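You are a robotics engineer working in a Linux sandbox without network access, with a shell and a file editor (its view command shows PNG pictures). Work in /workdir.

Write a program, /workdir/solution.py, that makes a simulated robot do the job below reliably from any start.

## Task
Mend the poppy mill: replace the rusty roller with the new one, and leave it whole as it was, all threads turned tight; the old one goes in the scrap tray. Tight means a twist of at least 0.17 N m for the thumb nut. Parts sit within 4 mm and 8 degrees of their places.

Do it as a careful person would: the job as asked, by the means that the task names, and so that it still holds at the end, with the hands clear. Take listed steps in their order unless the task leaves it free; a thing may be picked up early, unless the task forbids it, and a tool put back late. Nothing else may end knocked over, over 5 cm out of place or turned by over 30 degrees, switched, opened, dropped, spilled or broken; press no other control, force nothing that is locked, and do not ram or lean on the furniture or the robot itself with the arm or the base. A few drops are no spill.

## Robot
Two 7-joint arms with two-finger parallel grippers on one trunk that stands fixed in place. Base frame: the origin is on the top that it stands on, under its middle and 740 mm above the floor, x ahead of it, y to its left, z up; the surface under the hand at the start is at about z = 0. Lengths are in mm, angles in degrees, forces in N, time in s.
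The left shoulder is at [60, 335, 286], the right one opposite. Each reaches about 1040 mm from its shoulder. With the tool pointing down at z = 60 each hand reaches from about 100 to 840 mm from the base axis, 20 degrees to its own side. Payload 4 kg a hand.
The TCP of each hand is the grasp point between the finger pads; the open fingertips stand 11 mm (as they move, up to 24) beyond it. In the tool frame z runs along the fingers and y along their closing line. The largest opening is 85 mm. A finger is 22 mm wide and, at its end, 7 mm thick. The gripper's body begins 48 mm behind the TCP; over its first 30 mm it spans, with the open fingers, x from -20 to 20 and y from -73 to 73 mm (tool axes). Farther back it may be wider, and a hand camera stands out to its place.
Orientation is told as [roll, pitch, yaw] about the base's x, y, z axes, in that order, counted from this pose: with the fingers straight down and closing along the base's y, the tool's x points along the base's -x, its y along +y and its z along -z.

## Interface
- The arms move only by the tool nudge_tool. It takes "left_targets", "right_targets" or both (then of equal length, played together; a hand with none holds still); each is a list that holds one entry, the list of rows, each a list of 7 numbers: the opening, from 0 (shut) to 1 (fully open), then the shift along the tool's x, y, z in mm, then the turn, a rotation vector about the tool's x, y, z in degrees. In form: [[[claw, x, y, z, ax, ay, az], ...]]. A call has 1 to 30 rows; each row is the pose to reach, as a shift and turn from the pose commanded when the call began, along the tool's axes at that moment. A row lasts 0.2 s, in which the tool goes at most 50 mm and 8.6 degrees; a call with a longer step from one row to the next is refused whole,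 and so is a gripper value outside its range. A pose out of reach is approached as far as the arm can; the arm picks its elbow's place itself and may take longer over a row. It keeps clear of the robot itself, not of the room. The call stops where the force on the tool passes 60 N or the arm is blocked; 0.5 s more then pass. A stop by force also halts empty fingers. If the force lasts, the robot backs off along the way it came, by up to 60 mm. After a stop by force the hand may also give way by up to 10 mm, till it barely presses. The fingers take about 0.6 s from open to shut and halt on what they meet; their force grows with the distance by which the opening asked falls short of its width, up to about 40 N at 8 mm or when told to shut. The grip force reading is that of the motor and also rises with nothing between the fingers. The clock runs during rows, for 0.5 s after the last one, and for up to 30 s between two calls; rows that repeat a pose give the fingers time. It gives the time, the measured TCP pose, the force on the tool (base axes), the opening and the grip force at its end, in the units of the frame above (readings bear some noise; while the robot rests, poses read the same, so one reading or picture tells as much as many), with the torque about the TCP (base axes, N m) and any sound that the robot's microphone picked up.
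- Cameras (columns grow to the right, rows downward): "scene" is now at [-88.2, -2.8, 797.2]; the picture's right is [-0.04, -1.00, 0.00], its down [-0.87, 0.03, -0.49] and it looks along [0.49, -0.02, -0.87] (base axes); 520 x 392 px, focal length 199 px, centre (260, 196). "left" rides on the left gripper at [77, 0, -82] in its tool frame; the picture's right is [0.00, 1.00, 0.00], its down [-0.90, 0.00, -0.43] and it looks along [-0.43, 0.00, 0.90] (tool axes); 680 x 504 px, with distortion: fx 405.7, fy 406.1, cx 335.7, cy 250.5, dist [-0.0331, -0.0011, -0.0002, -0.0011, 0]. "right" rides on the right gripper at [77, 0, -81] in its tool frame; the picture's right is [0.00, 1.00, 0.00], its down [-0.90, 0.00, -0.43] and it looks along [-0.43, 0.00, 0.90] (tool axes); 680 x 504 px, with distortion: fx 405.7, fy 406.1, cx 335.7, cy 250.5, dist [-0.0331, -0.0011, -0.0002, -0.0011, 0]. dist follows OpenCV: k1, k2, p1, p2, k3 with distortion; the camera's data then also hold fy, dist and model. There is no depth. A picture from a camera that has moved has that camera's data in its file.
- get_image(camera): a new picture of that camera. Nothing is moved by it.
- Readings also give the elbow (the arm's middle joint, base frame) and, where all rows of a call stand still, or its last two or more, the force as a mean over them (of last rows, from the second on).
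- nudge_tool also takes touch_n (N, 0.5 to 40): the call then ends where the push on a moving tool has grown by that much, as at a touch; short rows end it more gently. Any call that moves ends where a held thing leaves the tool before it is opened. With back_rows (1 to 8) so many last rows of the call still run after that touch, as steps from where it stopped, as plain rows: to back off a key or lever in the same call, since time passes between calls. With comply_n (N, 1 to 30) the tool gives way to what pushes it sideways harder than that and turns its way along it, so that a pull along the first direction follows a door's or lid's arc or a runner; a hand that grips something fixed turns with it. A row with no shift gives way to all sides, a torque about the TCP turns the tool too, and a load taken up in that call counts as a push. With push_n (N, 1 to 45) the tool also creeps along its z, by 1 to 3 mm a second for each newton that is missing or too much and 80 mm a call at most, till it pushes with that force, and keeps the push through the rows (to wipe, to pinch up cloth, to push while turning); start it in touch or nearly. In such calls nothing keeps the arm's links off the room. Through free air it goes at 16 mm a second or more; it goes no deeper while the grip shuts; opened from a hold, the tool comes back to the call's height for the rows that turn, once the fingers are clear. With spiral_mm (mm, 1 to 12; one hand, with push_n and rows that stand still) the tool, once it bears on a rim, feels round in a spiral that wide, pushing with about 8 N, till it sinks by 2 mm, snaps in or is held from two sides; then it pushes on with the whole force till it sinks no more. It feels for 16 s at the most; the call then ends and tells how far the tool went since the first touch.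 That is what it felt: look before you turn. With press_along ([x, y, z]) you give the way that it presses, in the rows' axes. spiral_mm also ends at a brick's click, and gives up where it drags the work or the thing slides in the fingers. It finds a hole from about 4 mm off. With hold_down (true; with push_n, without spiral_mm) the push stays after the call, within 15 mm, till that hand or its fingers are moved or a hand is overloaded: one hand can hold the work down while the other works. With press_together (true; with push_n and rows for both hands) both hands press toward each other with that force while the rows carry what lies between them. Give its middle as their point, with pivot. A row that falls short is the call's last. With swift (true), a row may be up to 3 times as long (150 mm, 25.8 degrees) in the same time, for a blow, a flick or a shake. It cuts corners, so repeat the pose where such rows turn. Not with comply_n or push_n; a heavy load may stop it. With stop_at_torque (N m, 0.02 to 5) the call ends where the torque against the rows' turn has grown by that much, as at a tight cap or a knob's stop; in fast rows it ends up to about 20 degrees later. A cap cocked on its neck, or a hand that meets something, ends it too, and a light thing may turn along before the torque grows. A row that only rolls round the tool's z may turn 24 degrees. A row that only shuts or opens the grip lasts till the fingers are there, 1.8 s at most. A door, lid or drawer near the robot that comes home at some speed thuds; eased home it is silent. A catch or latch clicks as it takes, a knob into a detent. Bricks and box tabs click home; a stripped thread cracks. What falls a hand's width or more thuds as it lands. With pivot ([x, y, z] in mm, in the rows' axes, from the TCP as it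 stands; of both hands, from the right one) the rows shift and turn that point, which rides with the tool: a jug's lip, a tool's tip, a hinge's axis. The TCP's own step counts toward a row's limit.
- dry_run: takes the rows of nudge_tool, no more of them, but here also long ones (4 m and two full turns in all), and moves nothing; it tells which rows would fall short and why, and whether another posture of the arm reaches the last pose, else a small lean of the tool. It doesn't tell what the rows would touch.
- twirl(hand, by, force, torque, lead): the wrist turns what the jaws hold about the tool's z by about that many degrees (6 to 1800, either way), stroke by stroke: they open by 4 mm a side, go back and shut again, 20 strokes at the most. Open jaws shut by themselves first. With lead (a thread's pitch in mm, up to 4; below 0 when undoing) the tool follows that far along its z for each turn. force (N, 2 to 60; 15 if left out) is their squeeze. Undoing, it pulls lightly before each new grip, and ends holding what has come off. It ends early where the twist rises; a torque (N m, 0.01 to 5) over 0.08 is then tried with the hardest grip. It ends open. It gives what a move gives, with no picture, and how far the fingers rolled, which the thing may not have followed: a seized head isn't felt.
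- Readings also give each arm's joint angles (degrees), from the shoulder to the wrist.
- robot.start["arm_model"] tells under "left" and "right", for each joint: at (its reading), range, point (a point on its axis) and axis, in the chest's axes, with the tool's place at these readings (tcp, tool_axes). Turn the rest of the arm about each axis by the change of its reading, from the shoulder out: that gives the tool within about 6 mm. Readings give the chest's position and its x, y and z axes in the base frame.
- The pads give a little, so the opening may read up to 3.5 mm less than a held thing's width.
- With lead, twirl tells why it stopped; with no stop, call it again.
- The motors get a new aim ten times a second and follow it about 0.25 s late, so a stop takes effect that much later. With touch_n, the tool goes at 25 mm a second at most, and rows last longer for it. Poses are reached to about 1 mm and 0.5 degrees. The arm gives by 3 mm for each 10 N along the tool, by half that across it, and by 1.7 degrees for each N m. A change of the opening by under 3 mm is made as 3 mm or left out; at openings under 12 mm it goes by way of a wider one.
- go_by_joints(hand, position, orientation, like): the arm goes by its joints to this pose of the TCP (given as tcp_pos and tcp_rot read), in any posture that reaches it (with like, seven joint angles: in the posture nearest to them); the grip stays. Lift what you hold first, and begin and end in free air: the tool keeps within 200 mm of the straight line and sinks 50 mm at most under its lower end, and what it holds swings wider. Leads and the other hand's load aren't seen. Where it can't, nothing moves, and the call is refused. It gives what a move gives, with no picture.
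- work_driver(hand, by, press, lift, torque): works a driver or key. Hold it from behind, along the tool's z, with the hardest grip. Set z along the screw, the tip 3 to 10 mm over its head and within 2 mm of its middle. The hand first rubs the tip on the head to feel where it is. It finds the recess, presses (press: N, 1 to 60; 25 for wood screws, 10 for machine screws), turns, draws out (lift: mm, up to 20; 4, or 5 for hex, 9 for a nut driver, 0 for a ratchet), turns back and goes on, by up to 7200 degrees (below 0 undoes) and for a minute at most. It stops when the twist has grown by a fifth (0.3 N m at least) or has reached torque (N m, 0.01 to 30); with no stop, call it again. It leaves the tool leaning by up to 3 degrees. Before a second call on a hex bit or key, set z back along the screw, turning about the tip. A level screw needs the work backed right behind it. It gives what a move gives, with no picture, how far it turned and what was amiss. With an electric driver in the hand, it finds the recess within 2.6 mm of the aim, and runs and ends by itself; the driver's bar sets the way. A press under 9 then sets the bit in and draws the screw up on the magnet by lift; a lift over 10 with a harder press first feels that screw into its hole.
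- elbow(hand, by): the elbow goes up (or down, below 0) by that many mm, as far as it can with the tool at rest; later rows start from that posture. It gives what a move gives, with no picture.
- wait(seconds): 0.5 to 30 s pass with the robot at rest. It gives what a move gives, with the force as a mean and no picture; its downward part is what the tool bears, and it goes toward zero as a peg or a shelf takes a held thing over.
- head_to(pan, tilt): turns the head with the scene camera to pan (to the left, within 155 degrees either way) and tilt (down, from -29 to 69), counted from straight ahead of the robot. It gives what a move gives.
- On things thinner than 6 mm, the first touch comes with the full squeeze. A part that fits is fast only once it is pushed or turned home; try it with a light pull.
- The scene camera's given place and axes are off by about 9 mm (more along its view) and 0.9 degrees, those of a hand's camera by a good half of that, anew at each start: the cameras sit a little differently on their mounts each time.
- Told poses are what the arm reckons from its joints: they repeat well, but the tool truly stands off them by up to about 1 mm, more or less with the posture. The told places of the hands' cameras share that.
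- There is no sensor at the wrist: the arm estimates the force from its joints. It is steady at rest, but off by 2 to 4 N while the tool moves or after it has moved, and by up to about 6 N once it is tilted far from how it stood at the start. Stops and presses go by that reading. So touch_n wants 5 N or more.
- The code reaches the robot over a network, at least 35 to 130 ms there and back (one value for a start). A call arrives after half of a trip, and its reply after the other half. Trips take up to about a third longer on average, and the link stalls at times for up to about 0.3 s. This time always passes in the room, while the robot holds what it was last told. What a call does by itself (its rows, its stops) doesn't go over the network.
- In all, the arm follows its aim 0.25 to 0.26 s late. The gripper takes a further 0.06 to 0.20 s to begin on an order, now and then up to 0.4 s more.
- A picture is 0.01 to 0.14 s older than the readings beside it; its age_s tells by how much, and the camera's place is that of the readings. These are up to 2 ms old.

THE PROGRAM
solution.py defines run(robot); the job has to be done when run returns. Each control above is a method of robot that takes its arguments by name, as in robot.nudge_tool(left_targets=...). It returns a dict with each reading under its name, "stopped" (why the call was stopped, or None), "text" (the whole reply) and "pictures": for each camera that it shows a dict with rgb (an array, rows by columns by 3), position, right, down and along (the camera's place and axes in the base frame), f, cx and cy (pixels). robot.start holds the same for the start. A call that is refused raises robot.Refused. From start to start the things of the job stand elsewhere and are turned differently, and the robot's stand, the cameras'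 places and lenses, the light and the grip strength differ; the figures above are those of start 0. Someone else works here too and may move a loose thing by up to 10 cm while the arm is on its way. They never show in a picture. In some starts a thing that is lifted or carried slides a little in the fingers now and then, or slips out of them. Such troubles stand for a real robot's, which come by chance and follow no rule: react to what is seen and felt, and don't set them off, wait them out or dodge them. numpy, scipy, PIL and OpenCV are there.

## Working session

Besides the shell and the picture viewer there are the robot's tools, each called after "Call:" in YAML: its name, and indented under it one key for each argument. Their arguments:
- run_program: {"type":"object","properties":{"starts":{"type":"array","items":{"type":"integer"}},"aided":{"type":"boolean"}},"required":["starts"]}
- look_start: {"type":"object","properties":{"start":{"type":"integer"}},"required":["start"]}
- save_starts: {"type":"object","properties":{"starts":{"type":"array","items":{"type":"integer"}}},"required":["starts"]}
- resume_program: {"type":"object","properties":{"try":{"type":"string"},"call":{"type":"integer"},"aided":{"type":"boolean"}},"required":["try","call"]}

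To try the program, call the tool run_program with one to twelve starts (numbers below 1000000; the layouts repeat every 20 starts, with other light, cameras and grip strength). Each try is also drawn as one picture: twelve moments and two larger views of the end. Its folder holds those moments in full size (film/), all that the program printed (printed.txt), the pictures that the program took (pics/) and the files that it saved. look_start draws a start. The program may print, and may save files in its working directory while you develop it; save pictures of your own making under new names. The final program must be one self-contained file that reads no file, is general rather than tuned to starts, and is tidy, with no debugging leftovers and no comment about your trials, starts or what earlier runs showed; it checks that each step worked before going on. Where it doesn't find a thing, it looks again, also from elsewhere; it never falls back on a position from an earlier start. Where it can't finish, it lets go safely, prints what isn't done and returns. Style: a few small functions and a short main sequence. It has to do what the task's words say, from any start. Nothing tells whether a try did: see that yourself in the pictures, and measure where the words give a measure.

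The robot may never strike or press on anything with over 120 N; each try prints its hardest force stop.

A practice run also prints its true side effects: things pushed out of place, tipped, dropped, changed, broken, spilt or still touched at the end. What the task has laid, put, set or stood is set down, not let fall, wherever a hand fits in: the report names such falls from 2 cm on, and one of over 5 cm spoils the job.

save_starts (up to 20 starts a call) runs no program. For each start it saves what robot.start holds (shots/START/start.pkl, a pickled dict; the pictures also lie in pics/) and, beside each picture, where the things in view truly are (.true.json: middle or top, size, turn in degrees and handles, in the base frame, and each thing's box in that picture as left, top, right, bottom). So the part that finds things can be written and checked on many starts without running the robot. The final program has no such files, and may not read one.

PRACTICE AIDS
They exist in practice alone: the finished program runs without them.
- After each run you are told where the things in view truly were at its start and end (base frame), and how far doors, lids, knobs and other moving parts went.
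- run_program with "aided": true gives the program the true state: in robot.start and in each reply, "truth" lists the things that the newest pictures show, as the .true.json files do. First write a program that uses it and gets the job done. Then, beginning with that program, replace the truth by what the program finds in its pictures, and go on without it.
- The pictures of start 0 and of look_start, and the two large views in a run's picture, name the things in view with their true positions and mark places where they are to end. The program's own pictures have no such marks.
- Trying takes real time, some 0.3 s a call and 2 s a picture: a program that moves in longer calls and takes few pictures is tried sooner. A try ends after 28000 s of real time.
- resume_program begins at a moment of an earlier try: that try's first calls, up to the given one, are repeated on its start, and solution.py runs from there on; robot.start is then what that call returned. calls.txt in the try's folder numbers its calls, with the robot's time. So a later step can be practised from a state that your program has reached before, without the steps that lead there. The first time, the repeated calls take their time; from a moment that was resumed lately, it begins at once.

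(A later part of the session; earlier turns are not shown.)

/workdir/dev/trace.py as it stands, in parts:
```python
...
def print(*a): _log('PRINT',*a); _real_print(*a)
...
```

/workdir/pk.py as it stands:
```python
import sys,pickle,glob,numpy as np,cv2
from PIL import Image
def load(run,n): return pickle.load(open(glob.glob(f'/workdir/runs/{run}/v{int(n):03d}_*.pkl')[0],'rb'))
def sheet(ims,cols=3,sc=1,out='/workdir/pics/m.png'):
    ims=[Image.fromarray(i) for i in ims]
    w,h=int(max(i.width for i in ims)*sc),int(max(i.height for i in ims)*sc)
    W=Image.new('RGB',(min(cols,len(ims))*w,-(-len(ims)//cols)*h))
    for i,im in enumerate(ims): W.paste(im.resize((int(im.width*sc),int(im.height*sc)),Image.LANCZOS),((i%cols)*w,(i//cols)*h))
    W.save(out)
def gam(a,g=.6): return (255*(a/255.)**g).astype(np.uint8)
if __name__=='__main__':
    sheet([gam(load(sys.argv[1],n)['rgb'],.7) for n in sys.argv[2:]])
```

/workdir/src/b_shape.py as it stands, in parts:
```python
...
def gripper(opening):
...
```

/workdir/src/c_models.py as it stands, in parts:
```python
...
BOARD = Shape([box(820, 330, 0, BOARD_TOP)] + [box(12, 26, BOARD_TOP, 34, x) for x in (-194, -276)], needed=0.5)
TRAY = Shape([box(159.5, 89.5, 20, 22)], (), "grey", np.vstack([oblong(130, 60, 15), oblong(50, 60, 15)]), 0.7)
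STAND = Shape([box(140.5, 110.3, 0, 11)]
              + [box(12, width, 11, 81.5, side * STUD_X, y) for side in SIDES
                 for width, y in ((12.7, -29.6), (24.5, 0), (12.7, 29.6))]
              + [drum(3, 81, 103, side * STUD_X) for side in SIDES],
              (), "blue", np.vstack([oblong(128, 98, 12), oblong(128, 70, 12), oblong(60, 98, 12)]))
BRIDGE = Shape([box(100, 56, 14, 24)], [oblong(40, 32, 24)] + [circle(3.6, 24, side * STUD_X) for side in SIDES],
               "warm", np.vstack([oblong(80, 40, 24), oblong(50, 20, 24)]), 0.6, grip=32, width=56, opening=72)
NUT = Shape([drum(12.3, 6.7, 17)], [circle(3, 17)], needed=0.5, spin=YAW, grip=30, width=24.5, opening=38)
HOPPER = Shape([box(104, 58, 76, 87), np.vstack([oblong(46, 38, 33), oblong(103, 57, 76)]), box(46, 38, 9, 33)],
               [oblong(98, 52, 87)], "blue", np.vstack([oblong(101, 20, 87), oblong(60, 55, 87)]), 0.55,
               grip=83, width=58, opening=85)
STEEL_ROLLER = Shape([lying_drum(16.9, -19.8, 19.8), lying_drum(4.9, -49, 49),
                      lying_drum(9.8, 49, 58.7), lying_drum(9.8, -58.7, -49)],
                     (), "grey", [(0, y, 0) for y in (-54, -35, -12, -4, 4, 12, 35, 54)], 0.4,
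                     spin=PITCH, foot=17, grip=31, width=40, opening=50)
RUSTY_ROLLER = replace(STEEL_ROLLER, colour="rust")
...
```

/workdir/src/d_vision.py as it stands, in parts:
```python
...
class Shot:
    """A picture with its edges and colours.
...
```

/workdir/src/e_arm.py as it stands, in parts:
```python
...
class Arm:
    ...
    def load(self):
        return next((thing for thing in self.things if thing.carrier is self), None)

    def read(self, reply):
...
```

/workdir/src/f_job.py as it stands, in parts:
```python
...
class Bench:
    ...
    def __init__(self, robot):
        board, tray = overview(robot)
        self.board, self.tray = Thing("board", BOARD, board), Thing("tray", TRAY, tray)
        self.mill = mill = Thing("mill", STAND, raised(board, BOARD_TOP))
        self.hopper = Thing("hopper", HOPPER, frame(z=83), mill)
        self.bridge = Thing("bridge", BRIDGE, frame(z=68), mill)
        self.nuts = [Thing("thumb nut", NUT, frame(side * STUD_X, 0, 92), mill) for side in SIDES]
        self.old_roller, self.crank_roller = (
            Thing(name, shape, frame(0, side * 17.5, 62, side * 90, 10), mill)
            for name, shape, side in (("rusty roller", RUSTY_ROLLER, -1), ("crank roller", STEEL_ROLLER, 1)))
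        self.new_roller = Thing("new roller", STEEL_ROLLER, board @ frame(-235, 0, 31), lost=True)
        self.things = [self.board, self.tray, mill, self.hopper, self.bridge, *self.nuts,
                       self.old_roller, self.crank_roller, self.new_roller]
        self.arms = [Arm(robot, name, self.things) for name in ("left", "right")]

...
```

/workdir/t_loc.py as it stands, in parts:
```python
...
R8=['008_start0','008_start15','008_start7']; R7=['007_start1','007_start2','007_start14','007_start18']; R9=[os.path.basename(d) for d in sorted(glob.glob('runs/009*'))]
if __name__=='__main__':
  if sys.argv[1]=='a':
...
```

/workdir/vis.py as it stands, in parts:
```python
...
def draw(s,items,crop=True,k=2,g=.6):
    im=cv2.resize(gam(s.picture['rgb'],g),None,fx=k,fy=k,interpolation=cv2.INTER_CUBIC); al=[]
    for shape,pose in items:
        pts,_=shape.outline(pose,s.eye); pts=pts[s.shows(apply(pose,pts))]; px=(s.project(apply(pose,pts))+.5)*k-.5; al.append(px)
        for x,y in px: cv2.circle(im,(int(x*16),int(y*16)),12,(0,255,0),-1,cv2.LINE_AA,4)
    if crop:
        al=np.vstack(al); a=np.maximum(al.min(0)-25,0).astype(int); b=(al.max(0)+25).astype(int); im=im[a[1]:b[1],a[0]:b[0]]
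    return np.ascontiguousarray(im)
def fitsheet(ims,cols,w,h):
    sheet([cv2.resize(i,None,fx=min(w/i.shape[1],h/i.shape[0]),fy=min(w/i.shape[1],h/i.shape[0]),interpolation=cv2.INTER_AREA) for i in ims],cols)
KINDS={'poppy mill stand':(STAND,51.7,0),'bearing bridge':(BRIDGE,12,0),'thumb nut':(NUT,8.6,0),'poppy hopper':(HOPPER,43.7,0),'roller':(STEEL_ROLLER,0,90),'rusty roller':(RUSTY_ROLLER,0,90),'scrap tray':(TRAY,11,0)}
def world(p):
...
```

```bash
cd /workdir; grep -n 'n2\[0.0 .* -3.0 ' runs/010_start200/log.txt | awk '{print $1,$2,$12,$13,$14,$22,$23,$24,$25}' | head -20; sed -n '52,62p' runs/010_start200/log.txt | cut -c1-170; echo; for s in 202 207; do grep -B1 'not where' runs/010_start$s/log.txt | cut -c1-170 | head -8; done; for s in 203 204 212; do echo $s; grep -m1 -B3 -A1 -E 'held up|REFUSED' runs/010_start$s/log.txt | cut -c1-330; done
```

```text
64:#67 t152 291.9 -8.6 137.0 3 5 -7 J
68:#71 t161 292.8 -9.4 137.3 -6 2 -8 J
72:#75 t173 293.6 -9.6 137.7 1 -4 -8 J
76:#79 t184 294.3 -9.7 138.2 3 -3 -8 J
80:#83 t194 293.4 -9.7 139.1 1 2 -9 J
84:#87 t204 294.2 -9.8 139.1 2 -4 -7 J
88:#91 t214 294.2 -10.1 139.9 -0 -4 -9 J
92:#95 t224 293.7 -9.7 140.4 2 -1 -9 J
96:#99 t234 294.4 -10.0 141.5 2 -2 -7 J
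100:#103 t246 293.9 -9.1 145.0 1 -7 -5 J
104:#107 t256 294.3 -9.1 145.7 -3 -4 -4 J
#55 t136 r go_by > 292.0 -7.6 185.8 | 0.1 0.0 -110.4 o 85.1 F -1 1 -0 J 52 20 -3 106 1 54 14
#56 t137 r n1[0.4 0.0 0.0 0.0 0.0 0.0 0.0] > 291.9 -7.7 185.8 | 0.1 0.0 -110.8 o 38.3 F 1 -1 -0 J 52 20 -3 106 1 54 14
   CHECK mill s19 0.87* at 306.4 29.8 14.0 -110.6 0.0 0.0 moved 0.2 -0.1 0.0 0.1 ERR 0.1 0.4 -0.3 cpu0.7
   CHECK thumb nut s20 0.93*/0.94/0.96 at 292.2 -8.3 106.0 -110.6 0.0 0.0 moved -0.3 0.2 0.0 -0.0 ERR 0.2 0.3 0.6 cpu0.4
#59 t139 r n2[0.4 -0.5 0.5 19.8 0.1 0.0 -0.2] > 292.1 -8.9 166.6 | 0.1 0.0 -110.8 o 38.3 F -1 0 -1 J 52 22 -3 108 2 50 14
#60 t140 r n2[0.4 0.6 -0.1 0.6 0.1 0.0 -0.2] > 292.5 -8.1 165.0 | -0.3 -0.1 -110.3 o 38.3 F -0 2 -1 J 52 22 -3 108 1 50 15
#61 t141 r n2[0.4 -0.3 -0.2 -1.0 -0.3 0.1 0.3] > 292.2 -8.3 166.4 | 0.1 0.0 -110.8 o 38.3 F 0 0 -2 J 52 22 -3 108 2 50 14
#62 t143 r n8[0.4 -0.0 -0.0 30.4 0.1 0.0 -0.2]t > 292.1 -8.2 136.1 | 0.1 0.0 -110.8 o 38.3 F 2 1 -1 J 52 25 -3 110 2 45 13
   CHECK thumb nut s21 0.81*/0.79/0.79 at 292.3 -8.2 106.0 -110.6 0.0 0.0 moved -0.1 0.1 0.0 0.0 ERR 0.1 0.4 0.6 cpu0.3
#64 t146 r n7[0.4 0.0 0.0 0.0 0.0 0.0 129.5] > 292.6 -7.6 136.4 | -0.2 0.2 119.7 o 38.3 F -1 1 -2 J 103 47 80 112 -51 68 -62
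#65 t147 r n2[0.4 0.4 0.5 0.4 -0.2 -0.2 -0.0] > 291.7 -9.3 136.3 | 0.2 -0.2 119.7 o 38.3 F 0 2 -1 J 102 47 80 112 -51 68 -62

   CHECK thumb nut s27 0.42/0.69*/0.61 at 410.5 -192.1 48.7 -150.4 0.0 0.1 moved 0.0 0.0 0.0 0.0 ERR 1.9 0.2 -4.7 cpu0.6
PRINT The thumb nut: the thumb nut is not where it was
--
   CHECK thumb nut s28 0.42/0.71*/0.59 at 410.5 -192.1 48.7 -150.4 0.0 0.1 moved 0.0 0.0 0.0 0.0 ERR 2.7 -0.3 -5.6 cpu0.6
PRINT The thumb nut: the thumb nut is not where it was
--
   CHECK thumb nut s29 0.43/0.70*/0.63 at 410.5 -192.1 48.7 -150.4 0.0 0.1 moved 0.0 0.0 0.0 0.0 ERR 2.7 -0.3 -4.6 cpu0.5
PRINT The thumb nut: the thumb nut is not where it was
   CHECK thumb nut s27 0.38/0.52*/0.53 at 366.8 -149.1 48.7 -149.7 0.1 -0.1 moved -0.0 0.0 0.0 0.0 ERR 1.1 -0.5 1.3 cpu0.6
PRINT The thumb nut: the thumb nut is not where it was
--
   CHECK thumb nut s28 0.36/0.60*/0.53 at 366.8 -149.1 48.7 -149.7 0.1 -0.1 moved -0.0 0.0 0.0 0.0 ERR 1.1 -0.5 0.3 cpu0.6
PRINT The thumb nut: the thumb nut is not where it was
--
   CHECK thumb nut s29 0.36/0.59*/0.51 at 366.8 -149.1 48.7 -149.7 0.1 -0.1 moved -0.0 0.0 0.0 0.0 ERR 1.1 -0.5 1.3 cpu0.6
PRINT The thumb nut: the thumb nut is not where it was
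203
#105 t249 r n8[0.0 0.1 -0.0 -28.0 -0.0 0.0 -0.0]t > 350.2 -105.5 173.3 | -0.2 0.3 -27.0 o 24.8 F -0 -2 -3 J -12 56 -94 111 57 81 56
== park thumb nut rt584
#106 t254 r go_by > 319.4 -71.0 141.1 | -8.3 -4.7 -76.5 o 24.3 F -0 -2 2 J 31 28 -18 106 9 57 49 stops so far: 1 stopped (right hand): the arm was blocked (hand on something outside); the commanded pose is now the measured 
PRINT The thumb nut: the right arm was held up
== park thumb nut rt602
204
#174 t393 r n2[0.0 0.0 -0.0 -3.0 -0.0 0.0 -0.0] > 381.8 -37.7 146.2 | -0.2 0.0 -22.1 o 24.9 F -2 2 -0 J -1 61 -86 101 62 82 61
#175 t396 r n9[0.0 -0.0 -0.1 -28.0 -0.0 0.0 -0.0]t > 381.9 -38.2 173.6 | -0.3 0.0 -22.1 o 24.9 F -2 1 -1 J -1 58 -88 99 59 84 63
== park thumb nut rt950
#176 REFUSED go_by_joints it found no way there; nothing moved
PRINT The thumb nut: it found no way there; nothing moved
212
#166 t402 r n2[0.0 0.0 0.0 -3.0 -0.0 0.0 -0.0] > 247.4 6.2 146.4 | 0.1 0.1 -3.9 o 24.9 F 1 2 0 J 13 59 -90 110 61 79 55
#167 t404 r n9[0.0 0.0 0.0 -28.0 -0.0 0.0 -0.0]t > 246.6 5.6 173.6 | -0.1 0.1 -4.0 o 24.9 F 0 0 -1 J 13 56 -92 108 57 82 57
== park thumb nut rt1005
#168 REFUSED go_by_joints it found no way there; nothing moved
PRINT The thumb nut: it found no way there; nothing moved
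```

```bash
cd /workdir; cat > sv.py <<'E'
# view sNNN.pkl shots: python3 sv.py [-c] [-t] run:n ...   (-c crop round hidden things, draws believed (green) and true (red) outlines)
import sys
exec(open('/workdir/vis.py').read())
SH={'mill':STAND,'hopper':HOPPER,'bridge':BRIDGE,'thumb nut':NUT,'rusty roller':RUSTY_ROLLER,'crank roller':STEEL_ROLLER,'new roller':STEEL_ROLLER,'tray':TRAY,'board':BOARD}
def sload(run,n):
    p=pickle.load(open(glob.glob(f'/workdir/runs/{run}/s{int(n):03d}.pkl')[0],'rb')); p['rgb']=cv2.imdecode(p['rgb'],1)[...,::-1].copy(); return p
def sshot(p):
    return Shot(p,p['mount'],[(SH[n],T) for n,T,h,l,c in p['things'] if not(h or l or n in('board','tray'))]+[(gripper(p['opening']),p['hand'])])
if __name__=='__main__':
    ims=[]; fl=[a for a in sys.argv[1:] if a[0]=='-']
    for a in sys.argv[1:]:
        if a[0]=='-': continue
        run,n=a.split(':'); p=sload(run.replace('/','_start'),n); s=sshot(p)
        items=[(SH[n],T) for n,T,h,l,c in p['things'] if h]
        if '-n' in fl: ims.append(gam(p['rgb'],.7))
        else: ims.append(draw(s,items,crop='-c' in fl,k=3 if '-c' in fl else 1))
    if '-c' in fl: fitsheet(ims,4,400,360)
    else: sheet(ims,2 if len(ims)<5 else 3,1 if len(ims)<5 else .75)
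E
python3 sv.py 010/202:27 010/207:27 010/201:27 010/207:22; grep -i -A1 twirl runs/008_start7/log.txt | cut -c1-330 | head -24
```

```text
twirl r t 490.2 rt 1058 [255.3 -29.4 135.8] [0.6, -0.2, -172.9] o 12.8 g 0.1 F [0.  0.6 0.8] T [-0.17 -0.04  0.02] J [ 46  22 -14 116   8  43 -58] ['stops so far: 1, the hardest at 60 N', 'fingers rolled: 900.0', 'strokes: 6']
   TRUE thumb nut []
twirl r t 552.4 rt 1178 [254.5 -30.4 136.8] [0.0, -0.1, 27.5] o 12.8 g 0.0 F [-1.1  0.7  0.7] T [-0.05 -0.18  0.04] J [  98   28   57  119  -32   49 -175] ['stops so far: 1, the hardest at 60 N', 'fingers rolled: 880.0', 'strokes: 6']
   TRUE thumb nut []
--
twirl r t 609.6 rt 1281 [280.2  32.6 169.1] [0.7, -0.1, 10.4] o 0.0 g 30.3 F [ 0.1 -0.4  1. ] T [0.04 0.12 0.04] J [ 100   81  120  105  -73  117 -158] ['stops so far: 1, the hardest at 60 N', 'fingers rolled: 0.0', 'strokes: 0', 'stopped: the jaws are shut, and hold nothing']
   TRUE thumb nut [([266.0, 4.0, 97.0], -95.0, 134, [81.0, 114.0])]
```

View /workdir/pics/m.png

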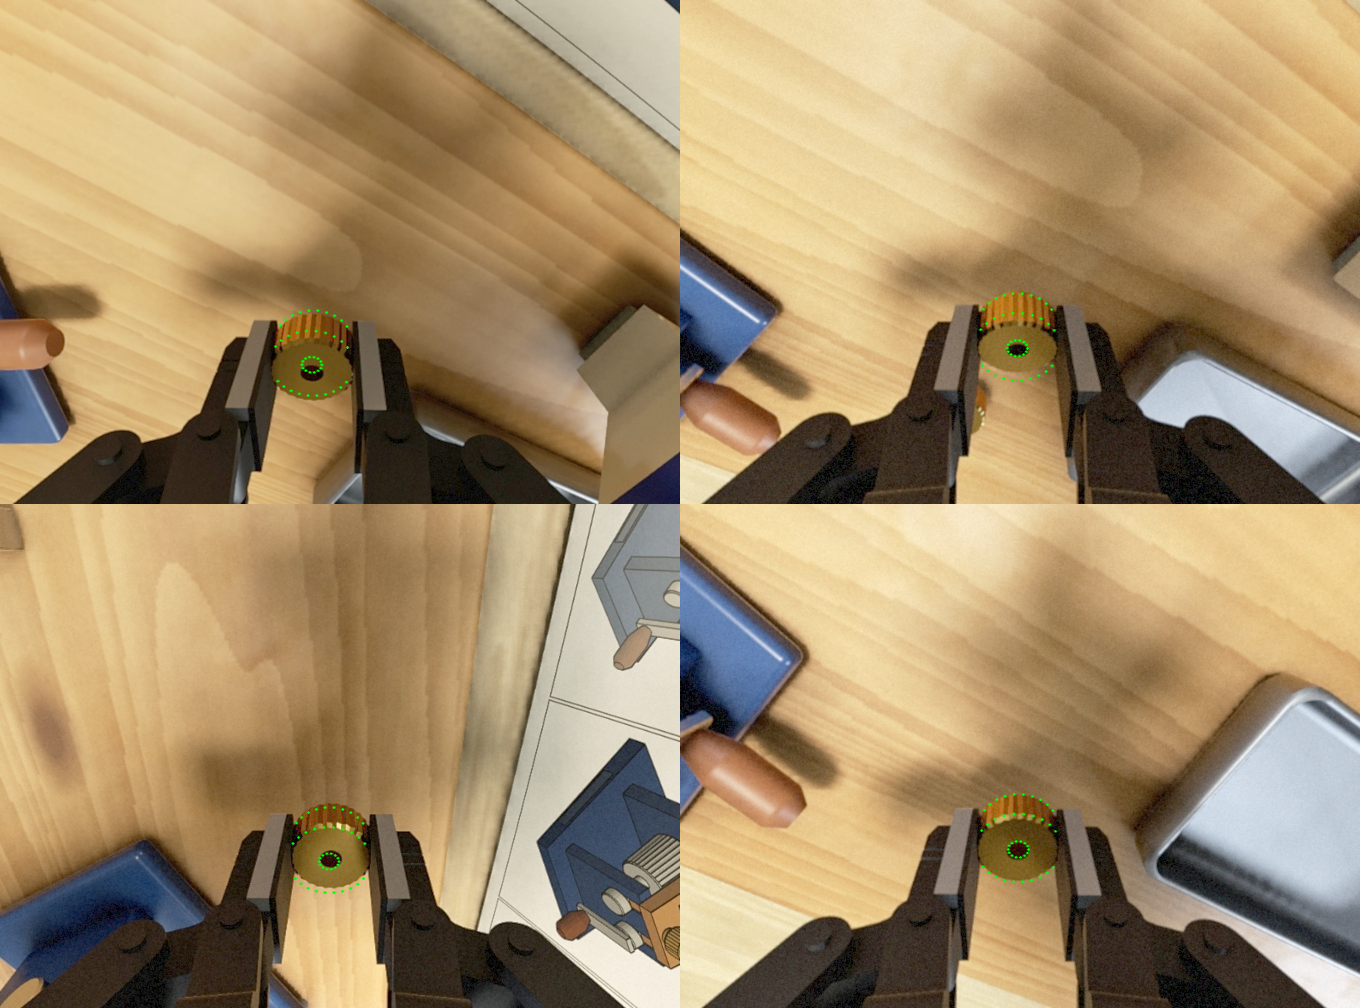

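```bash
cd /workdir; for s in 0 15; do grep -i -A1 '^twirl' runs/008_start$s/log.txt | grep -v '^--' | sed 's/rt [0-9]* //; s/stops so far[^N]*N//' | cut -c1-260 ; echo; done; ls dev; grep -n "twirl" -B8 -A8 dev/e8.py | head -70
```

```text
twirl r t 443.2 [291.7  -9.1 131.1] [-0.4, -0.1, -169.6] o 37.2 g 0.1 F [ 0.  -0.3 -0.4] T [-0.01  0.1  -0.08] J [ 34  28 -26 110  16  45 -60] ['', 'fingers rolled: 385.0', 'strokes: 4', 'stopped: the twist at the wrist rose to the torque asked for']
   TRUE thumb nut [([292.0, -9.0, 114.0], -5.0, 0, [106.0, 123.0])]
twirl r t 578.6 [320.1  68.  134.9] [-0.1, 0.0, 73.0] o 37.5 g 0.0 F [ 0.4 -0.6  1.2] T [ 0.04  0.18 -0.07] J [  67   33   16   96  -11   52 -154] ['', 'fingers rolled: 630.0', 'strokes: 5', 'stopped: the twist at the wrist rose to the torque asked for']
   TRUE thumb nut [([321.0, 68.0, 114.0], 126.0, 0, [106.0, 123.0]), ([292.0, -8.0, 114.0], -5.0, 0, [106.0, 123.0])]

twirl r t 483.6 [255.8   2.8 129.5] [0.0, 0.2, 20.8] o 36.4 g 0.0 F [ 1.  -0.9 -0.7] T [ 0.17  0.07 -0.15] J [ 13  53 -80 111  57  70  86] ['', 'fingers rolled: 32.0', 'strokes: 2', 'stopped: the twist at the wrist rose to the torque asked for']
   TRUE thumb nut [([254.0, 3.0, 114.0], -102.0, 0, [106.0, 123.0])]
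twirl r t 647.0 [278.   81.5 130.1] [0.0, -0.2, 162.7] o 36.4 g 0.0 F [ 2.5  1.7 -1.5] T [-0.03  0.42 -0.15] J [ 55  33 -10  97   7  50 -85] ['', 'fingers rolled: 378.0', 'strokes: 6', 'stopped: the twist at the wrist rose to the torque asked for']
   TRUE thumb nut [([278.0, 82.0, 114.0], 9.0, 0, [106.0, 123.0]), ([254.0, 3.0, 114.0], -101.0, 0, [106.0, 123.0])]

base.py
e1.py
e2.py
e3.py
e4.py
e5.py
e6.py
mock.py
trace.pygrep: dev/e8.py: No such file or directory
```

```bash
cd /workdir; ls runs | head -20; grep -l "come off" runs/*/log.txt runs/*/printed.txt; for f in $(grep -l "come off" runs/*/log.txt); do echo $f; grep -i -A1 '^twirl' $f | grep -v '^--' | sed 's/rt [0-9]* //; s/stops so far[^N]*N//' | cut -c1-260 | head -12; done; sed -n '/def unscrew/,/^def [a-t]/p' dev/e5.py | head -50
```

```text
002_start1
003_start0
004_start0
005_start0
006_start0
007_start1
007_start14
007_start18
007_start2
008_start0
008_start15
008_start2
008_start7
009_start103
009_start104
009_start105
009_start106
009_start108
009_start109
009_start110
runs/006_start0/printed.txt
```

```bash
cd /workdir; grep -i -A1 'twirl' runs/006_start0/printed.txt | grep -v '^--' | cut -c1-300 | head -24; grep -n "twirl" dev/e*.py dev/base.py | cut -c1-200; grep -n "def " dev/e5.py dev/e6.py
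```

```text
twirl right t 101.4 [292.1  -9.  138.6] [0.9, -0.1, 98.1] open 38.0 gf 0.1 F [-0.1 -1.2 -0.2] T [ 0.34  0.12 -0.03] J [  8  52 -78 108  54  69 172] ['fingers rolled: -930.0', 'strokes: 6']
[([321.0, 68.0, 114.0], -111.0, 0, [106.0, 123.0]), ([292.0, -8.0, 117.0], 99.0, 0, [109.0, 126.0])]
twirl right t 171.0 [291.4  -8.2 142.4] [0.2, 0.3, 98.2] open 38.0 gf 0.0 F [ 0.  -0.5  0.7] T [ 0.09  0.22 -0.03] J [  9  51 -78 108  54  70 172] ['fingers rolled: -720.0', 'strokes: 5']
[([321.0, 68.0, 114.0], -111.0, 0, [106.0, 123.0]), ([292.0, -8.0, 119.0], 98.0, 0, [111.0, 128.0])]
twirl right t 239.4 [290.9  -8.6 151.5] [-0.2, -0.3, 97.6] open 24.8 gf 39.8 F [-0.2 -1.2 -0.6] T [ 0.23 -0.04 -0.16] J [  8  51 -81 108  54  72 170] ['fingers rolled: -720.0', 'strokes: 5', 'stopped: it has come off its thread and is still held']
[([321.0, 68.0, 114.0], -111.0, 0, [106.0, 123.0]), ([292.0, -8.0, 126.0], 97.0, 0, [118.0, 135.0])]
dev/e2.py:22:    R.note(robot.twirl(hand='right',by=-1800,force=30,torque=0.6,lead=-1.5)); R.show('twirl'); R.look(); print(truth(R.img,'thumb nut'))
dev/e3.py:21:            R.note(robot.twirl(hand='right',by=-1800,force=30,torque=0.6,lead=-1.0)); R.show('twirl'); R.look(); tr(R,'thumb nut')
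dev/e5.py:70:            R.note(robot.twirl(hand='right',by=900,force=20,torque=0.3 if sg>0 else .5,lead=1.0)); R.show('twirl'); R.look('nutat'); tr(R,'thumb nut')
dev/e5.py:2:def near(R,name,p): return min(truth(R.img,name),key=lambda t:np.linalg.norm(np.array(t['centre'][:2])-p[:2]))
dev/e5.py:3:def down(R,P,yaw,z,tag):
dev/e5.py:5:def fetch(R,name,P,yaw,z,claw,tag,turn=True):
dev/e5.py:13:def run(robot):
dev/e6.py:2:def go(s,p,yaw,pitch=0):
dev/e6.py:7:def st(s,name,tag):
dev/e6.py:11:def cycle(s,name,z,turn,claw,P2):
dev/e6.py:28:def run(robot):
```

```bash
cd /workdir; cat > t_pull.py <<'E'
import re,glob,sys
for f in sorted(glob.glob('runs/%s_*/log.txt'%sys.argv[1])):
    L=open(f).read().split('\n'); out=[]
    z=lambda l: float(l.split('>')[1].split()[2])
    for i,l in enumerate(L):
        if l.startswith('== pick thumb'): out.append('|')
        if '-230.0]' in l and ' -3.0 ' in L[i+1]: out.append('%.1f'%(z(L[i+1])-z(L[i-1])-.64))
    print(f[14:17],*out)
E
python3 t_pull.py 010; grep -h -A1 "== park thumb" runs/010_*/log.txt | grep -c go_by; grep -h -A4 "== park thumb" runs/010_*/log.txt | grep CHECK | sed 's/at .*moved/moved/' | cut -c1-110
```

```text
200 | 0.1 -0.0 -0.0 0.2 0.2 0.1 -0.0 0.1 -0.3 3.4 3.4 | | |
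201 | 0.2 -0.2 -0.0 -0.9 0.1 0.4 0.2 -0.1 0.1 2.7 4.5 | -0.0 -0.7 -0.0 -0.0 0.3 -0.1 0.5 0.2 0.6 3.1 2.2
202 | -0.4 0.2 -0.1 -0.0 0.3 -0.0 0.3 0.1 0.2 3.0 | 0.1 0.1 0.1 0.5 0.4 -0.0 0.3 0.2 0.4 3.0
203 | 0.5 0.2 0.3 0.3 0.4 0.5 0.2 0.1 0.9 2.3 3.1 | 0.2 -0.3 0.2 0.1 0.3 0.4 -0.0 -0.0 0.1 3.1
204 | -0.8 -0.0 -0.4 -0.1 0.5 -0.1 0.3 0.2 0.1 3.3 | 1.0 0.4 -0.3 0.1 0.2 0.1 0.2 0.3 0.2 2.4 2.3 4.2
205 | 0.1 0.6 0.8 0.5 0.3 0.5 0.4 -0.0 0.5 2.0 | 0.1 0.5 0.3 0.7 0.3 0.2 0.4 0.3 0.4 3.1
206 | -0.0 0.4 -0.2 -0.0 0.2 0.7 0.3 0.2 -0.0 2.8 | -0.2 -0.1 -0.3 0.1 0.2 -0.0 -0.0 -0.0 -0.1 2.6 3.5
207 | -0.2 -0.1 -0.2 -0.0 -0.4 -0.1 -0.0 -0.2 -0.1 2.0 | -0.3 -0.3 0.1 -0.2 -0.1 -0.1 0.2 -0.1 -0.0 2.9
210 | -0.1 -0.0 0.1 -0.2 0.2 -0.0 -0.1 0.3 -0.2 2.9 | -0.1 -0.4 -0.1 -0.1 0.1 -0.0 0.2 -0.3 -0.0 2.4 3.8
212 | 0.2 0.4 0.2 0.1 -0.4 0.3 0.3 0.6 0.5 3.0 2.7 | 0.5 0.2 0.4 0.3 0.6 0.3 0.8 0.6 0.8 3.2 4.5
214 | -0.3 -0.1 0.2 -0.1 0.1 -0.2 -0.1 0.3 -0.1 2.6 | -0.7 0.1 -0.2 0.2 -0.0 0.3 0.4 -0.1 -0.1 3.2
218 | 0.4 -0.7 0.3 0.3 0.2 0.1 0.6 0.5 0.5 3.0 2.9 | 0.1 0.3 0.4 0.3 0.1 0.2 0.6 0.3 0.4 3.3
22
   CHECK thumb nut s22 0.75*/0.75/0.74 moved 0.9 0.2 0.0 -0.0 ERR 1.4 0.5 -1.5 cpu0.4
   CHECK thumb nut s27 0.74*/0.68/0.74 moved -1.5 0.5 0.0 -0.0 ERR -0.6 0.5 0.4 cpu0.5
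   CHECK thumb nut s22 0.73*/0.73/0.73 moved 0.9 0.2 -0.0 -0.0 ERR -0.3 0.1 -1.1 cpu0.4
   CHECK thumb nut s27 0.42/0.69*/0.61 moved 0.0 0.0 0.0 0.0 ERR 1.9 0.2 -4.7 cpu0.6
   CHECK thumb nut s28 0.42/0.71*/0.59 moved 0.0 0.0 0.0 0.0 ERR 2.7 -0.3 -5.6 cpu0.6
   CHECK thumb nut s29 0.43/0.70*/0.63 moved 0.0 0.0 0.0 0.0 ERR 2.7 -0.3 -4.6 cpu0.5
   CHECK thumb nut s30 0.43/0.70*/0.63 moved 0.0 0.0 0.0 0.0 ERR 2.7 -0.3 -4.6 cpu0.5
   CHECK thumb nut s31 0.42/0.49/0.67* moved -2.9 0.3 4.3 -0.0 ERR 0.6 -0.0 -0.4 cpu0.6
   CHECK thumb nut s22 0.64*/0.64/0.73 moved 4.9 0.2 -0.0 -0.0 ERR 1.2 0.4 -1.3 cpu0.4
   CHECK thumb nut s27 0.77*/0.77/0.74 moved 1.3 -0.1 0.0 0.0 ERR 0.4 0.6 -0.2 cpu0.5
   CHECK thumb nut s22 0.75*/0.70/0.68 moved 1.4 -0.1 -0.0 0.0 ERR 1.7 0.3 -1.1 cpu0.4
   CHECK thumb nut s27 0.68*/0.70/0.67 moved 2.7 -0.2 0.0 -0.0 ERR 2.5 -0.5 -2.0 cpu0.5
   CHECK thumb nut s23 0.71*/0.70/0.68 moved -0.4 0.2 0.0 0.0 ERR 0.1 -0.1 0.5 cpu0.4
   CHECK thumb nut s28 0.70/0.76*/0.83 moved 5.8 -0.4 -5.4 0.0 ERR 6.5 -0.5 -6.1 cpu0.4
   CHECK thumb nut s22 0.70*/0.70/0.62 moved 0.9 0.2 0.0 -0.0 ERR 0.5 0.9 -0.1 cpu0.5
   CHECK thumb nut s27 0.68/0.68/0.86* moved -0.2 -0.0 1.8 -0.0 ERR -0.8 -0.2 1.1 cpu0.4
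   CHECK thumb nut s22 0.66/0.66/0.86* moved -1.9 -0.8 0.9 0.0 ERR -1.4 -0.1 1.3 cpu0.4
   CHECK thumb nut s27 0.38/0.52*/0.53 moved -0.0 0.0 0.0 0.0 ERR 1.1 -0.5 1.3 cpu0.6
   CHECK thumb nut s28 0.36/0.60*/0.53 moved -0.0 0.0 0.0 0.0 ERR 1.1 -0.5 0.3 cpu0.6
   CHECK thumb nut s29 0.36/0.59*/0.51 moved -0.0 0.0 0.0 0.0 ERR 1.1 -0.5 1.3 cpu0.6
   CHECK thumb nut s30 0.38/0.53*/0.51 moved -0.0 0.0 0.0 0.0 ERR 1.1 -0.5 1.3 cpu0.5
   CHECK thumb nut s31 0.35/0.57*/0.60 moved -0.0 0.0 0.0 0.0 ERR 1.1 -0.5 1.3 cpu0.6
   CHECK thumb nut s32 0.38/0.55*/0.57 moved -0.0 0.0 0.0 0.0 ERR 1.1 -0.5 1.3 cpu0.5
   CHECK thumb nut s22 0.80*/0.80/0.70 moved 0.3 0.2 -0.0 -0.0 ERR -0.4 0.1 -0.3 cpu0.4
   CHECK thumb nut s27 0.73*/0.73/0.73 moved -0.1 0.3 -0.0 -0.0 ERR 0.1 0.2 -0.8 cpu0.4
   CHECK thumb nut s22 0.55/0.80*/0.78 moved -1.4 0.3 6.0 -0.0 ERR -0.5 -0.4 0.1 cpu0.5
   CHECK thumb nut s27 0.77*/0.80/0.77 moved 2.2 0.2 -0.0 -0.0 ERR -0.4 0.5 -0.0 cpu0.4
   CHECK thumb nut s28 0.80*/0.81/0.77 moved -0.4 0.2 -0.0 -0.0 ERR -0.2 0.1 0.3 cpu0.4
   CHECK thumb nut s29 0.79*/0.79/0.80 moved -0.2 0.2 0.0 0.0 ERR -0.2 -0.3 -0.1 cpu0.5
   CHECK thumb nut s30 0.80*/0.80/0.75 moved 0.0 -0.4 0.0 -0.0 ERR -0.6 0.4 0.1 cpu0.4
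   CHECK thumb nut s31 0.80*/0.80/0.77 moved 0.1 -0.3 0.0 -0.0 ERR -0.9 0.1 0.2 cpu0.4
   CHECK thumb nut s22 0.60/0.71*/0.71 moved 6.7 0.1 -5.3 -0.0 ERR 6.3 0.4 -6.0 cpu0.4
   CHECK thumb nut s27 0.68*/0.68/0.68 moved 1.2 0.2 0.0 -0.0 ERR 0.9 -0.1 -0.6 cpu0.4
   CHECK thumb nut s22 0.81*/0.81/0.81 moved 0.6 -0.2 0.0 -0.0 ERR 1.2 -0.7 0.4 cpu0.4
   CHECK thumb nut s27 0.80*/0.73/0.75 moved 1.1 -0.2 0.0 -0.0 ERR 1.6 -1.2 -0.7 cpu0.4
```

```bash
cd /workdir; sed -n '3,12p;36,75p' dev/e5.py | cut -c1-260; grep -h -E "left the tool|heard" runs/010_*/log.txt | cut -c1-200 | head; grep -l "left the tool" runs/009_*/log.txt; grep -h -B3 -A3 "left the tool" runs/009_*/log.txt | cut -c1-250
```

```text
def down(R,P,yaw,z,tag):
    R.move(P+Z*R.p[2],yaw); R.move(P+Z*(z+6),yaw); R.move(P+Z*(z-5),yaw,touch_n=5,step=1.5); R.show('touch '+tag)
def fetch(R,name,P,yaw,z,claw,tag,turn=True):
    R.move(P+Z*max(R.p[2],190),yaw,claw=1); R.look(tag+'far')
    for dz in (50,0):
        t=near(R,name,P); P,a=flat(t)
        if turn: yaw=yaw+(a-yaw+90)%180-90
        R.move(P+Z*(z+50),yaw,claw=claw)
        if dz: R.look(tag+'near')
    R.move(P+Z*z,yaw); R.look(tag+'at'); R.grip(0); R.show('grip '+tag)
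    R.move(c+Z*144,th,step=4); R.show('lift'); R.look('bridgeheld'); R.move(c+Z*170,th)
    down(R,PB,-90,46,'bridge'); R.grip(.85); R.move(PB+Z*120); R.look('bridgepark'); tr(R,'bearing bridge'); R.move(PB+Z*200,claw=1)
    R.move(c+Z*200,th); R.look('open')
    s=c-v*17.5
    R.move(s+Z*200,th-90); R.look('open'); R.move(s+Z*150,th-90,claw=.58); R.look('open')
    R.move(s+Z*107,th-90,touch_n=8,step=5); R.show('at rusty'); R.look('rustyat'); R.grip(0); R.show('grip'); R.move(s+Z*135,step=5); R.show('lift'); R.move(s+Z*180); R.look('rustyheld'); tr(R,'rusty roller')
    down(R,tray,ty-90,66,'tray'); R.grip(.65); R.move(tray+Z*200); R.look('tray'); tr(R,'rusty roller'); R.move([380,-400,250],-90)
    L.note(R.last)
    L.move(s+Z*220,th+270); L.look('empty'); L.move(s+Z*160); L.look('empty')
    L.move(ro+Z*200,L.easy(ro,ry+90,180)); L.look('roller')
    for z in (120,90,90):
        ro,ry=flat(truth(L.img,'roller')[0]); ry=L.easy(ro,ry+90,180)
        L.move(ro+Z*z,ry,claw=.65); L.look('roller'); tr(L,'roller')
    L.move(ro+Z*62,ry); L.grip(0); L.show('grip'); L.move(ro+Z*180); L.look('rollerheld')
    L.move(s+Z*180,th+270); L.look('rollerheld'); e=flat(truth(L.img,'roller')[0])[0]-s; print('err',e); s=s-e*(np.linalg.norm(e)>1.5)
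    L.move(s+Z*140,th+270); L.look('rollerheld'); L.move(s+Z*102,th+270,touch_n=6,step=3); L.show('seated'); L.look('rollerheld'); tr(L,'roller'); L.grip(.58); L.move(s+Z*200); L.look('newin'); tr(L,'roller')
    L.move([380,420,300],120); R.note(L.last)
    fetch(R,'bearing bridge',PB,-90,46,.85,'bridgep'); R.move(R.p+Z*125); R.move(c+Z*170,th); R.look('bridgeheld'); R.move(c+Z*140,th); R.look('bridgeheld'); tr(R,'bearing bridge')
    R.move(c+Z*110,th,touch_n=6,step=2); R.show('bridge down'); R.look('bridgeheld'); tr(R,'bearing bridge')
    if R.p[2]>117: R.rows([[0]*7]*3,push_n=8,spiral_mm=4); R.show('spiral'); R.look('bridgeheld'); tr(R,'bearing bridge')
    R.grip(.85); R.move(c+Z*190); R.look('bridgeon'); tr(R,'bearing bridge')
    for sg,P in zip((1,-1),PN):
        n=c+u*41*sg; y0=R.mid(n)+130
        fetch(R,'thumb nut',P,-90,41.5,.5,'nutp',False); R.move(R.p+Z*130); R.move(n+Z*170,y0); R.look('nutheld'); R.move(n+Z*150,y0); R.look('nutheld'); tr(R,'thumb nut')
        R.move(n+Z*134,y0,touch_n=5,step=1.5); R.show('nut down'); R.look('nutheld'); tr(R,'thumb nut')
        if R.p[2]>143: R.rows([[0]*7]*3,push_n=8,spiral_mm=4); R.show('spiral'); R.look('nutheld'); tr(R,'thumb nut')
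        for k in range(11 if variant else 7):
            g=0 if k<2 else 21.5/85
            R.grip(g); R.show('grip')
            R.roll(258,.72+(k==1),post=[[g,0,0,.72+(k==1),0,0,258]],**(dict(stop_at_torque=.3) if k>1 else {})); R.show('do up'); R.look('nutheld'); tr(R,'thumb nut')
            stop=R.last['stopped']; back=y0-R.yaw
            R.roll(-back,0,claw=.4,pre=[[.4,0,0,0,0,0,0]])
            if stop: break
        for k in range(2):
            R.note(robot.twirl(hand='right',by=900,force=20,torque=0.3 if sg>0 else .5,lead=1.0)); R.show('twirl'); R.look('nutat'); tr(R,'thumb nut')
            if 'stopped' in R.last['text']: break
        R.claw=.45; R.move(R.p+Z*50)
    fetch(R,'poppy hopper',PH,-90,97,1,'hopperp'); R.move(R.p+Z*130); R.move(c+Z*225,th); R.move(c+Z*200,th); R.look('hopperheld'); R.move(c+Z*176,th,touch_n=5,step=2); R.show('hopper down')
    if R.p[2]>184: R.rows([[0]*7]*3,push_n=8,spiral_mm=4); R.show('spiral')
    R.grip(1); R.move(c+Z*290); R.look('end'); tr(R,'poppy hopper')
#109 t261 r n2[0.4 -0.2 0.4 3.3 -0.2 -0.2 0.0] > 293.0 -8.7 142.3 | 0.3 -0.1 118.9 o 38.3 F 0 0 -1 J 102 45 78 112 -49 67 -65 heard: thud, thud
runs/009_start117/log.txt
ST roller 4 49.3 z 67.8 o 40.0 [([0.0, 1.0, 31.0], 0, 16)] 
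ST roller grip 57.5 z 62.7 o 40.0 [([1.0, 1.0, 32.0], 0, 2)] 
ST roller 0 58.6 z 76.4 o 40.0 [([-0.0, -0.0, 31.0], 0, 2)] 
ST roller 1 59.7 z 107.3 o 8.3 [([1.0, 14.0, 76.0], 1, 1)] stopped in row 2 (left hand): the held thing left the tool; the commanded pose is now the measured one
LOST l t 59.7 rt 110 [420.9 153.2 107.3] [0.0, 0.1, -168.1] o 8.3 g 2.4 F [-0.6  0.2 -2.1] T [-0.26 -0.09  0.17] J [ 28  28   3 112  -2  40 -36] ['stopped in row 2 (left hand): the held thing left the tool; the commanded pose is now the ']
   TRUE roller [([425.0, 140.0, 31.0], -77.0, 1, [14.0, 48.0])]
go [380 450 300] 180 l t 66.1 rt 122 [379.6 450.  299.8] [0.0, -0.1, -179.9] o 85.3 g 0.0 F [ 1.   1.1 -1.8] T [-0.1   0.26  0.19] J [-20   6   0 102   0  72  21] 
go [ 373. -356.  280.] 180 r t 67.7 rt 125 [ 372.7 -356.   279.8] [0.1, -0.1, -179.9] o 85.3 g 0.0 F [ 0.1 -0.1  1.9] T [-0.11 -0.03  0.08] J [-10   3  -5 109   0  68   5] 
```

```bash
cd /workdir; sed -n '/^#168 REFUSED/,$p' runs/010_start212/log.txt | cut -c1-200 | sed 's/the force on the tool changed.*/touch/' | head -30
```

```text
#168 REFUSED go_by_joints it found no way there; nothing moved
PRINT The thumb nut: it found no way there; nothing moved
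== park thumb nut rt1006
#169 t410 r go_by > 373.9 81.2 171.9 | 0.1 0.1 -90.2 o 24.0 F 0 0 -0 J 60 35 12 84 -8 62 43
#170 t411 r n4[0.0 0.1 -0.6 91.5 0.1 -0.1 0.3] > 372.3 81.6 80.8 | 0.1 0.0 -90.7 o 24.0 F -0 1 -2 J 59 42 11 90 -10 49 44
   CHECK thumb nut s27 0.77*/0.80/0.77 at 372.5 80.4 49.4 -90.7 0.0 0.1 moved 2.2 0.2 -0.0 -0.0 ERR -0.4 0.5 -0.0 cpu0.4
#172 t413 r n2[0.0 2.0 1.0 7.4 0.1 0.0 -0.2] > 373.8 83.1 72.8 | 0.1 0.0 -90.7 o 24.0 F -1 0 -2 J 59 43 11 90 -10 48 44
#173 t414 r n2[0.0 0.5 -0.5 -0.6 0.1 0.0 -0.2] > 373.8 83.8 73.5 | -0.4 -0.1 -90.2 o 24.0 F -1 -1 -2 J 59 43 10 89 -10 49 45
#174 t417 r n21[0.0 -0.1 -0.2 33.1 -0.4 0.1 0.3]t > 373.7 84.3 56.9 | 0.0 -0.1 -90.2 o 24.0 F 0 1 -0 J 59 45 10 90 -10 46 45 stopped in row 13 (right hand): touch
#175 t418 r n2[0.0 -0.7 -0.4 -16.5 0.0 0.1 0.3] > 373.0 83.0 73.5 | 0.0 -0.1 -90.7 o 24.0 F -1 1 -1 J 59 43 10 90 -9 48 44
#176 t419 r n2[0.0 0.6 0.3 0.1 -0.0 0.1 -0.2] > 372.7 84.3 73.6 | 0.0 -0.1 -90.7 o 24.0 F -2 1 -1 J 59 43 10 90 -9 48 44
#177 t420 r n2[0.0 -0.7 0.6 0.2 -0.0 0.1 -0.2] > 373.9 83.1 73.3 | 0.0 0.4 -90.2 o 24.0 F -2 0 0 J 58 43 10 90 -9 48 45
#178 t424 r n21[0.0 0.3 -0.6 32.9 -0.0 -0.4 0.3]t > 374.6 83.7 54.8 | -0.1 -0.1 -90.2 o 24.0 F 1 1 1 J 58 45 10 90 -9 46 45 stopped in row 14 (right hand): touch
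PRINT The thumb nut: something is in the way
== park thumb nut rt1060
#179 t425 r n2[0.0 -0.0 -0.0 -25.6 -0.0 0.0 -0.0] > 372.7 83.1 80.1 | 0.0 -0.1 -90.2 o 24.0 F -0 -0 -2 J 59 42 10 90 -9 49 44
   CHECK thumb nut s28 0.80*/0.81/0.77 at 373.1 82.2 48.7 -90.2 -0.1 0.0 moved -0.4 0.2 -0.0 -0.0 ERR -0.2 0.1 0.3 cpu0.4
#181 t426 r n2[0.0 0.2 0.4 6.7 0.0 0.1 0.3] > 373.3 83.6 73.6 | 0.0 -0.1 -90.7 o 24.0 F 0 -1 -1 J 59 43 10 90 -9 48 44
#182 t430 r n21[0.0 -0.3 -0.1 33.2 -0.0 0.1 -0.2]t > 375.2 84.1 53.1 | -0.2 -0.2 -90.7 o 24.0 F 3 -0 0 J 58 45 9 90 -9 46 44 stopped in row 16 (right hand): touch
#183 t431 r n2[0.0 -0.9 -2.1 -20.3 -0.2 0.2 -0.2] > 371.5 82.3 73.4 | 0.1 0.2 -90.3 o 24.0 F 1 1 -3 J 58 43 9 90 -8 48 44
#184 t432 r n2[0.0 1.0 1.6 0.0 0.1 -0.2 0.2] > 372.7 83.1 73.0 | 0.1 0.2 -90.3 o 24.0 F 1 1 -3 J 58 43 9 90 -8 48 44
#185 t433 r n2[0.0 0.2 0.4 -0.4 0.1 -0.2 0.2] > 373.8 83.1 74.3 | 0.1 0.2 -90.3 o 24.0 F 1 1 -2 J 58 43 9 90 -8 48 44
#186 t436 r n21[0.0 0.0 -0.7 33.9 0.1 -0.2 0.2]t > 375.0 84.3 54.5 | -0.1 -0.2 -90.7 o 24.0 F 3 0 1 J 58 45 9 90 -8 46 44 stopped in row 14 (right hand): touch
PRINT The thumb nut: something is in the way
== park thumb nut rt1097
#187 t437 r n2[0.0 -0.1 -0.0 -25.9 -0.0 0.0 -0.0] > 372.2 84.0 80.7 | 0.0 -0.2 -90.7 o 24.0 F -1 -1 -1 J 58 42 9 89 -8 49 43
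   CHECK thumb nut s29 0.79*/0.79/0.80 at 372.7 83.2 49.3 -90.7 -0.2 -0.0 moved -0.2 0.2 0.0 0.0 ERR -0.2 -0.3 -0.1 cpu0.5
#189 t439 r n2[0.0 -0.9 0.8 7.3 -0.0 0.2 -0.2] > 373.6 82.9 73.4 | 0.0 -0.2 -90.7 o 24.0 F -1 -0 -2 J 58 43 9 90 -8 48 43
#190 t440 r n2[0.0 0.2 -0.6 -0.0 -0.0 0.2 -0.2] > 373.6 82.8 73.5 | 0.0 0.3 -90.2 o 24.0 F -2 0 -1 J 58 43 8 90 -8 48 44
#191 t441 r n2[0.0 0.3 -0.6 0.1 -0.0 -0.3 0.3] > 372.7 82.8 73.0 | 0.0 -0.2 -90.2 o 24.0 F -2 0 -1 J 58 43 9 90 -8 48 43
```

```bash
cd /workdir; python3 sv.py 010/212:27 010/212:29 010/212:24 010/212:23; ls runs/010_start212/film | head -20; python3 - <<'E'
exec(open('/workdir/sv.py').read().split("if __name__")[0])
p=sload('010_start212',27)
for n,T,h,l,c in p['things']: print(n,six(T),c)
print([ (t['name'],t.get('centre'),t.get('size'),t.get('handles')) for t in p['truth']])
E
```

```text
00_0s.png
01_26s.png
02_54s.png
03_79s.png
04_112s.png
05_145s.png
06_177s.png
07_221s.png
08_280s.png
09_347s.png
10_410s.png
11_485s.png
board [313.26  52.87   0.   -90.46   0.     0.  ] None
tray [ 310.21 -215.19   14.     89.98    0.      0.  ] None
mill [275.87 -22.79  14.   -43.95   0.     0.  ] None
hopper [ 421.06 -187.97   14.56  -90.49   -0.1     0.  ] None
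bridge [275.87 -22.79  82.   -43.95   0.     0.  ] mill
thumb nut [423.12  30.8   15.64 -90.6    0.     0.  ] None
thumb nut [372.37  82.55  49.4  -90.7    0.     0.1 ] right
rusty roller [ 263.73  -35.39   76.   -133.95   10.      0.  ] mill
crank roller [288.02 -10.19  76.    46.05  10.     0.  ] mill
new roller [ 352.2   318.97   31.   -160.      0.      0.  ] None
[('poppy mill stand', [314.0, 15.0, 66.0], [140.0, 110.0, 103.0], None), ('crank roller', [332.0, -4.0, 64.0], [163.0, 34.0, 59.0], None), ('roller', [348.0, 318.0, 31.0], [118.0, 34.0, 34.0], None), ('bearing bridge', [314.0, 15.0, 94.0], [100.0, 56.0, 24.0], None), ('poppy hopper', [421.0, -188.0, 58.0], [104.0, 58.0, 87.0], None), ('thumb nut', [372.0, 80.0, 58.0], [25.0, 25.0, 17.0], None), ('thumb nut', [423.0, 30.0, 23.0], [25.0, 25.0, 17.0], None), ('rusty roller', [297.0, 13.0, 76.0], [118.0, 34.0, 34.0], None), ('scrap tray', None, [148.0, 78.0], None), ('poppy mill board', [310.0, 50.0, 17.0], [820.0, 330.0, 34.0], None), ('poppy mill leaflet', [585.0, 50.0, 133.0], [420.0, 193.0, 265.0], None), ('scrap tray', [310.0, -215.0, 25.0], [160.0, 90.0, 22.0], None)]
```

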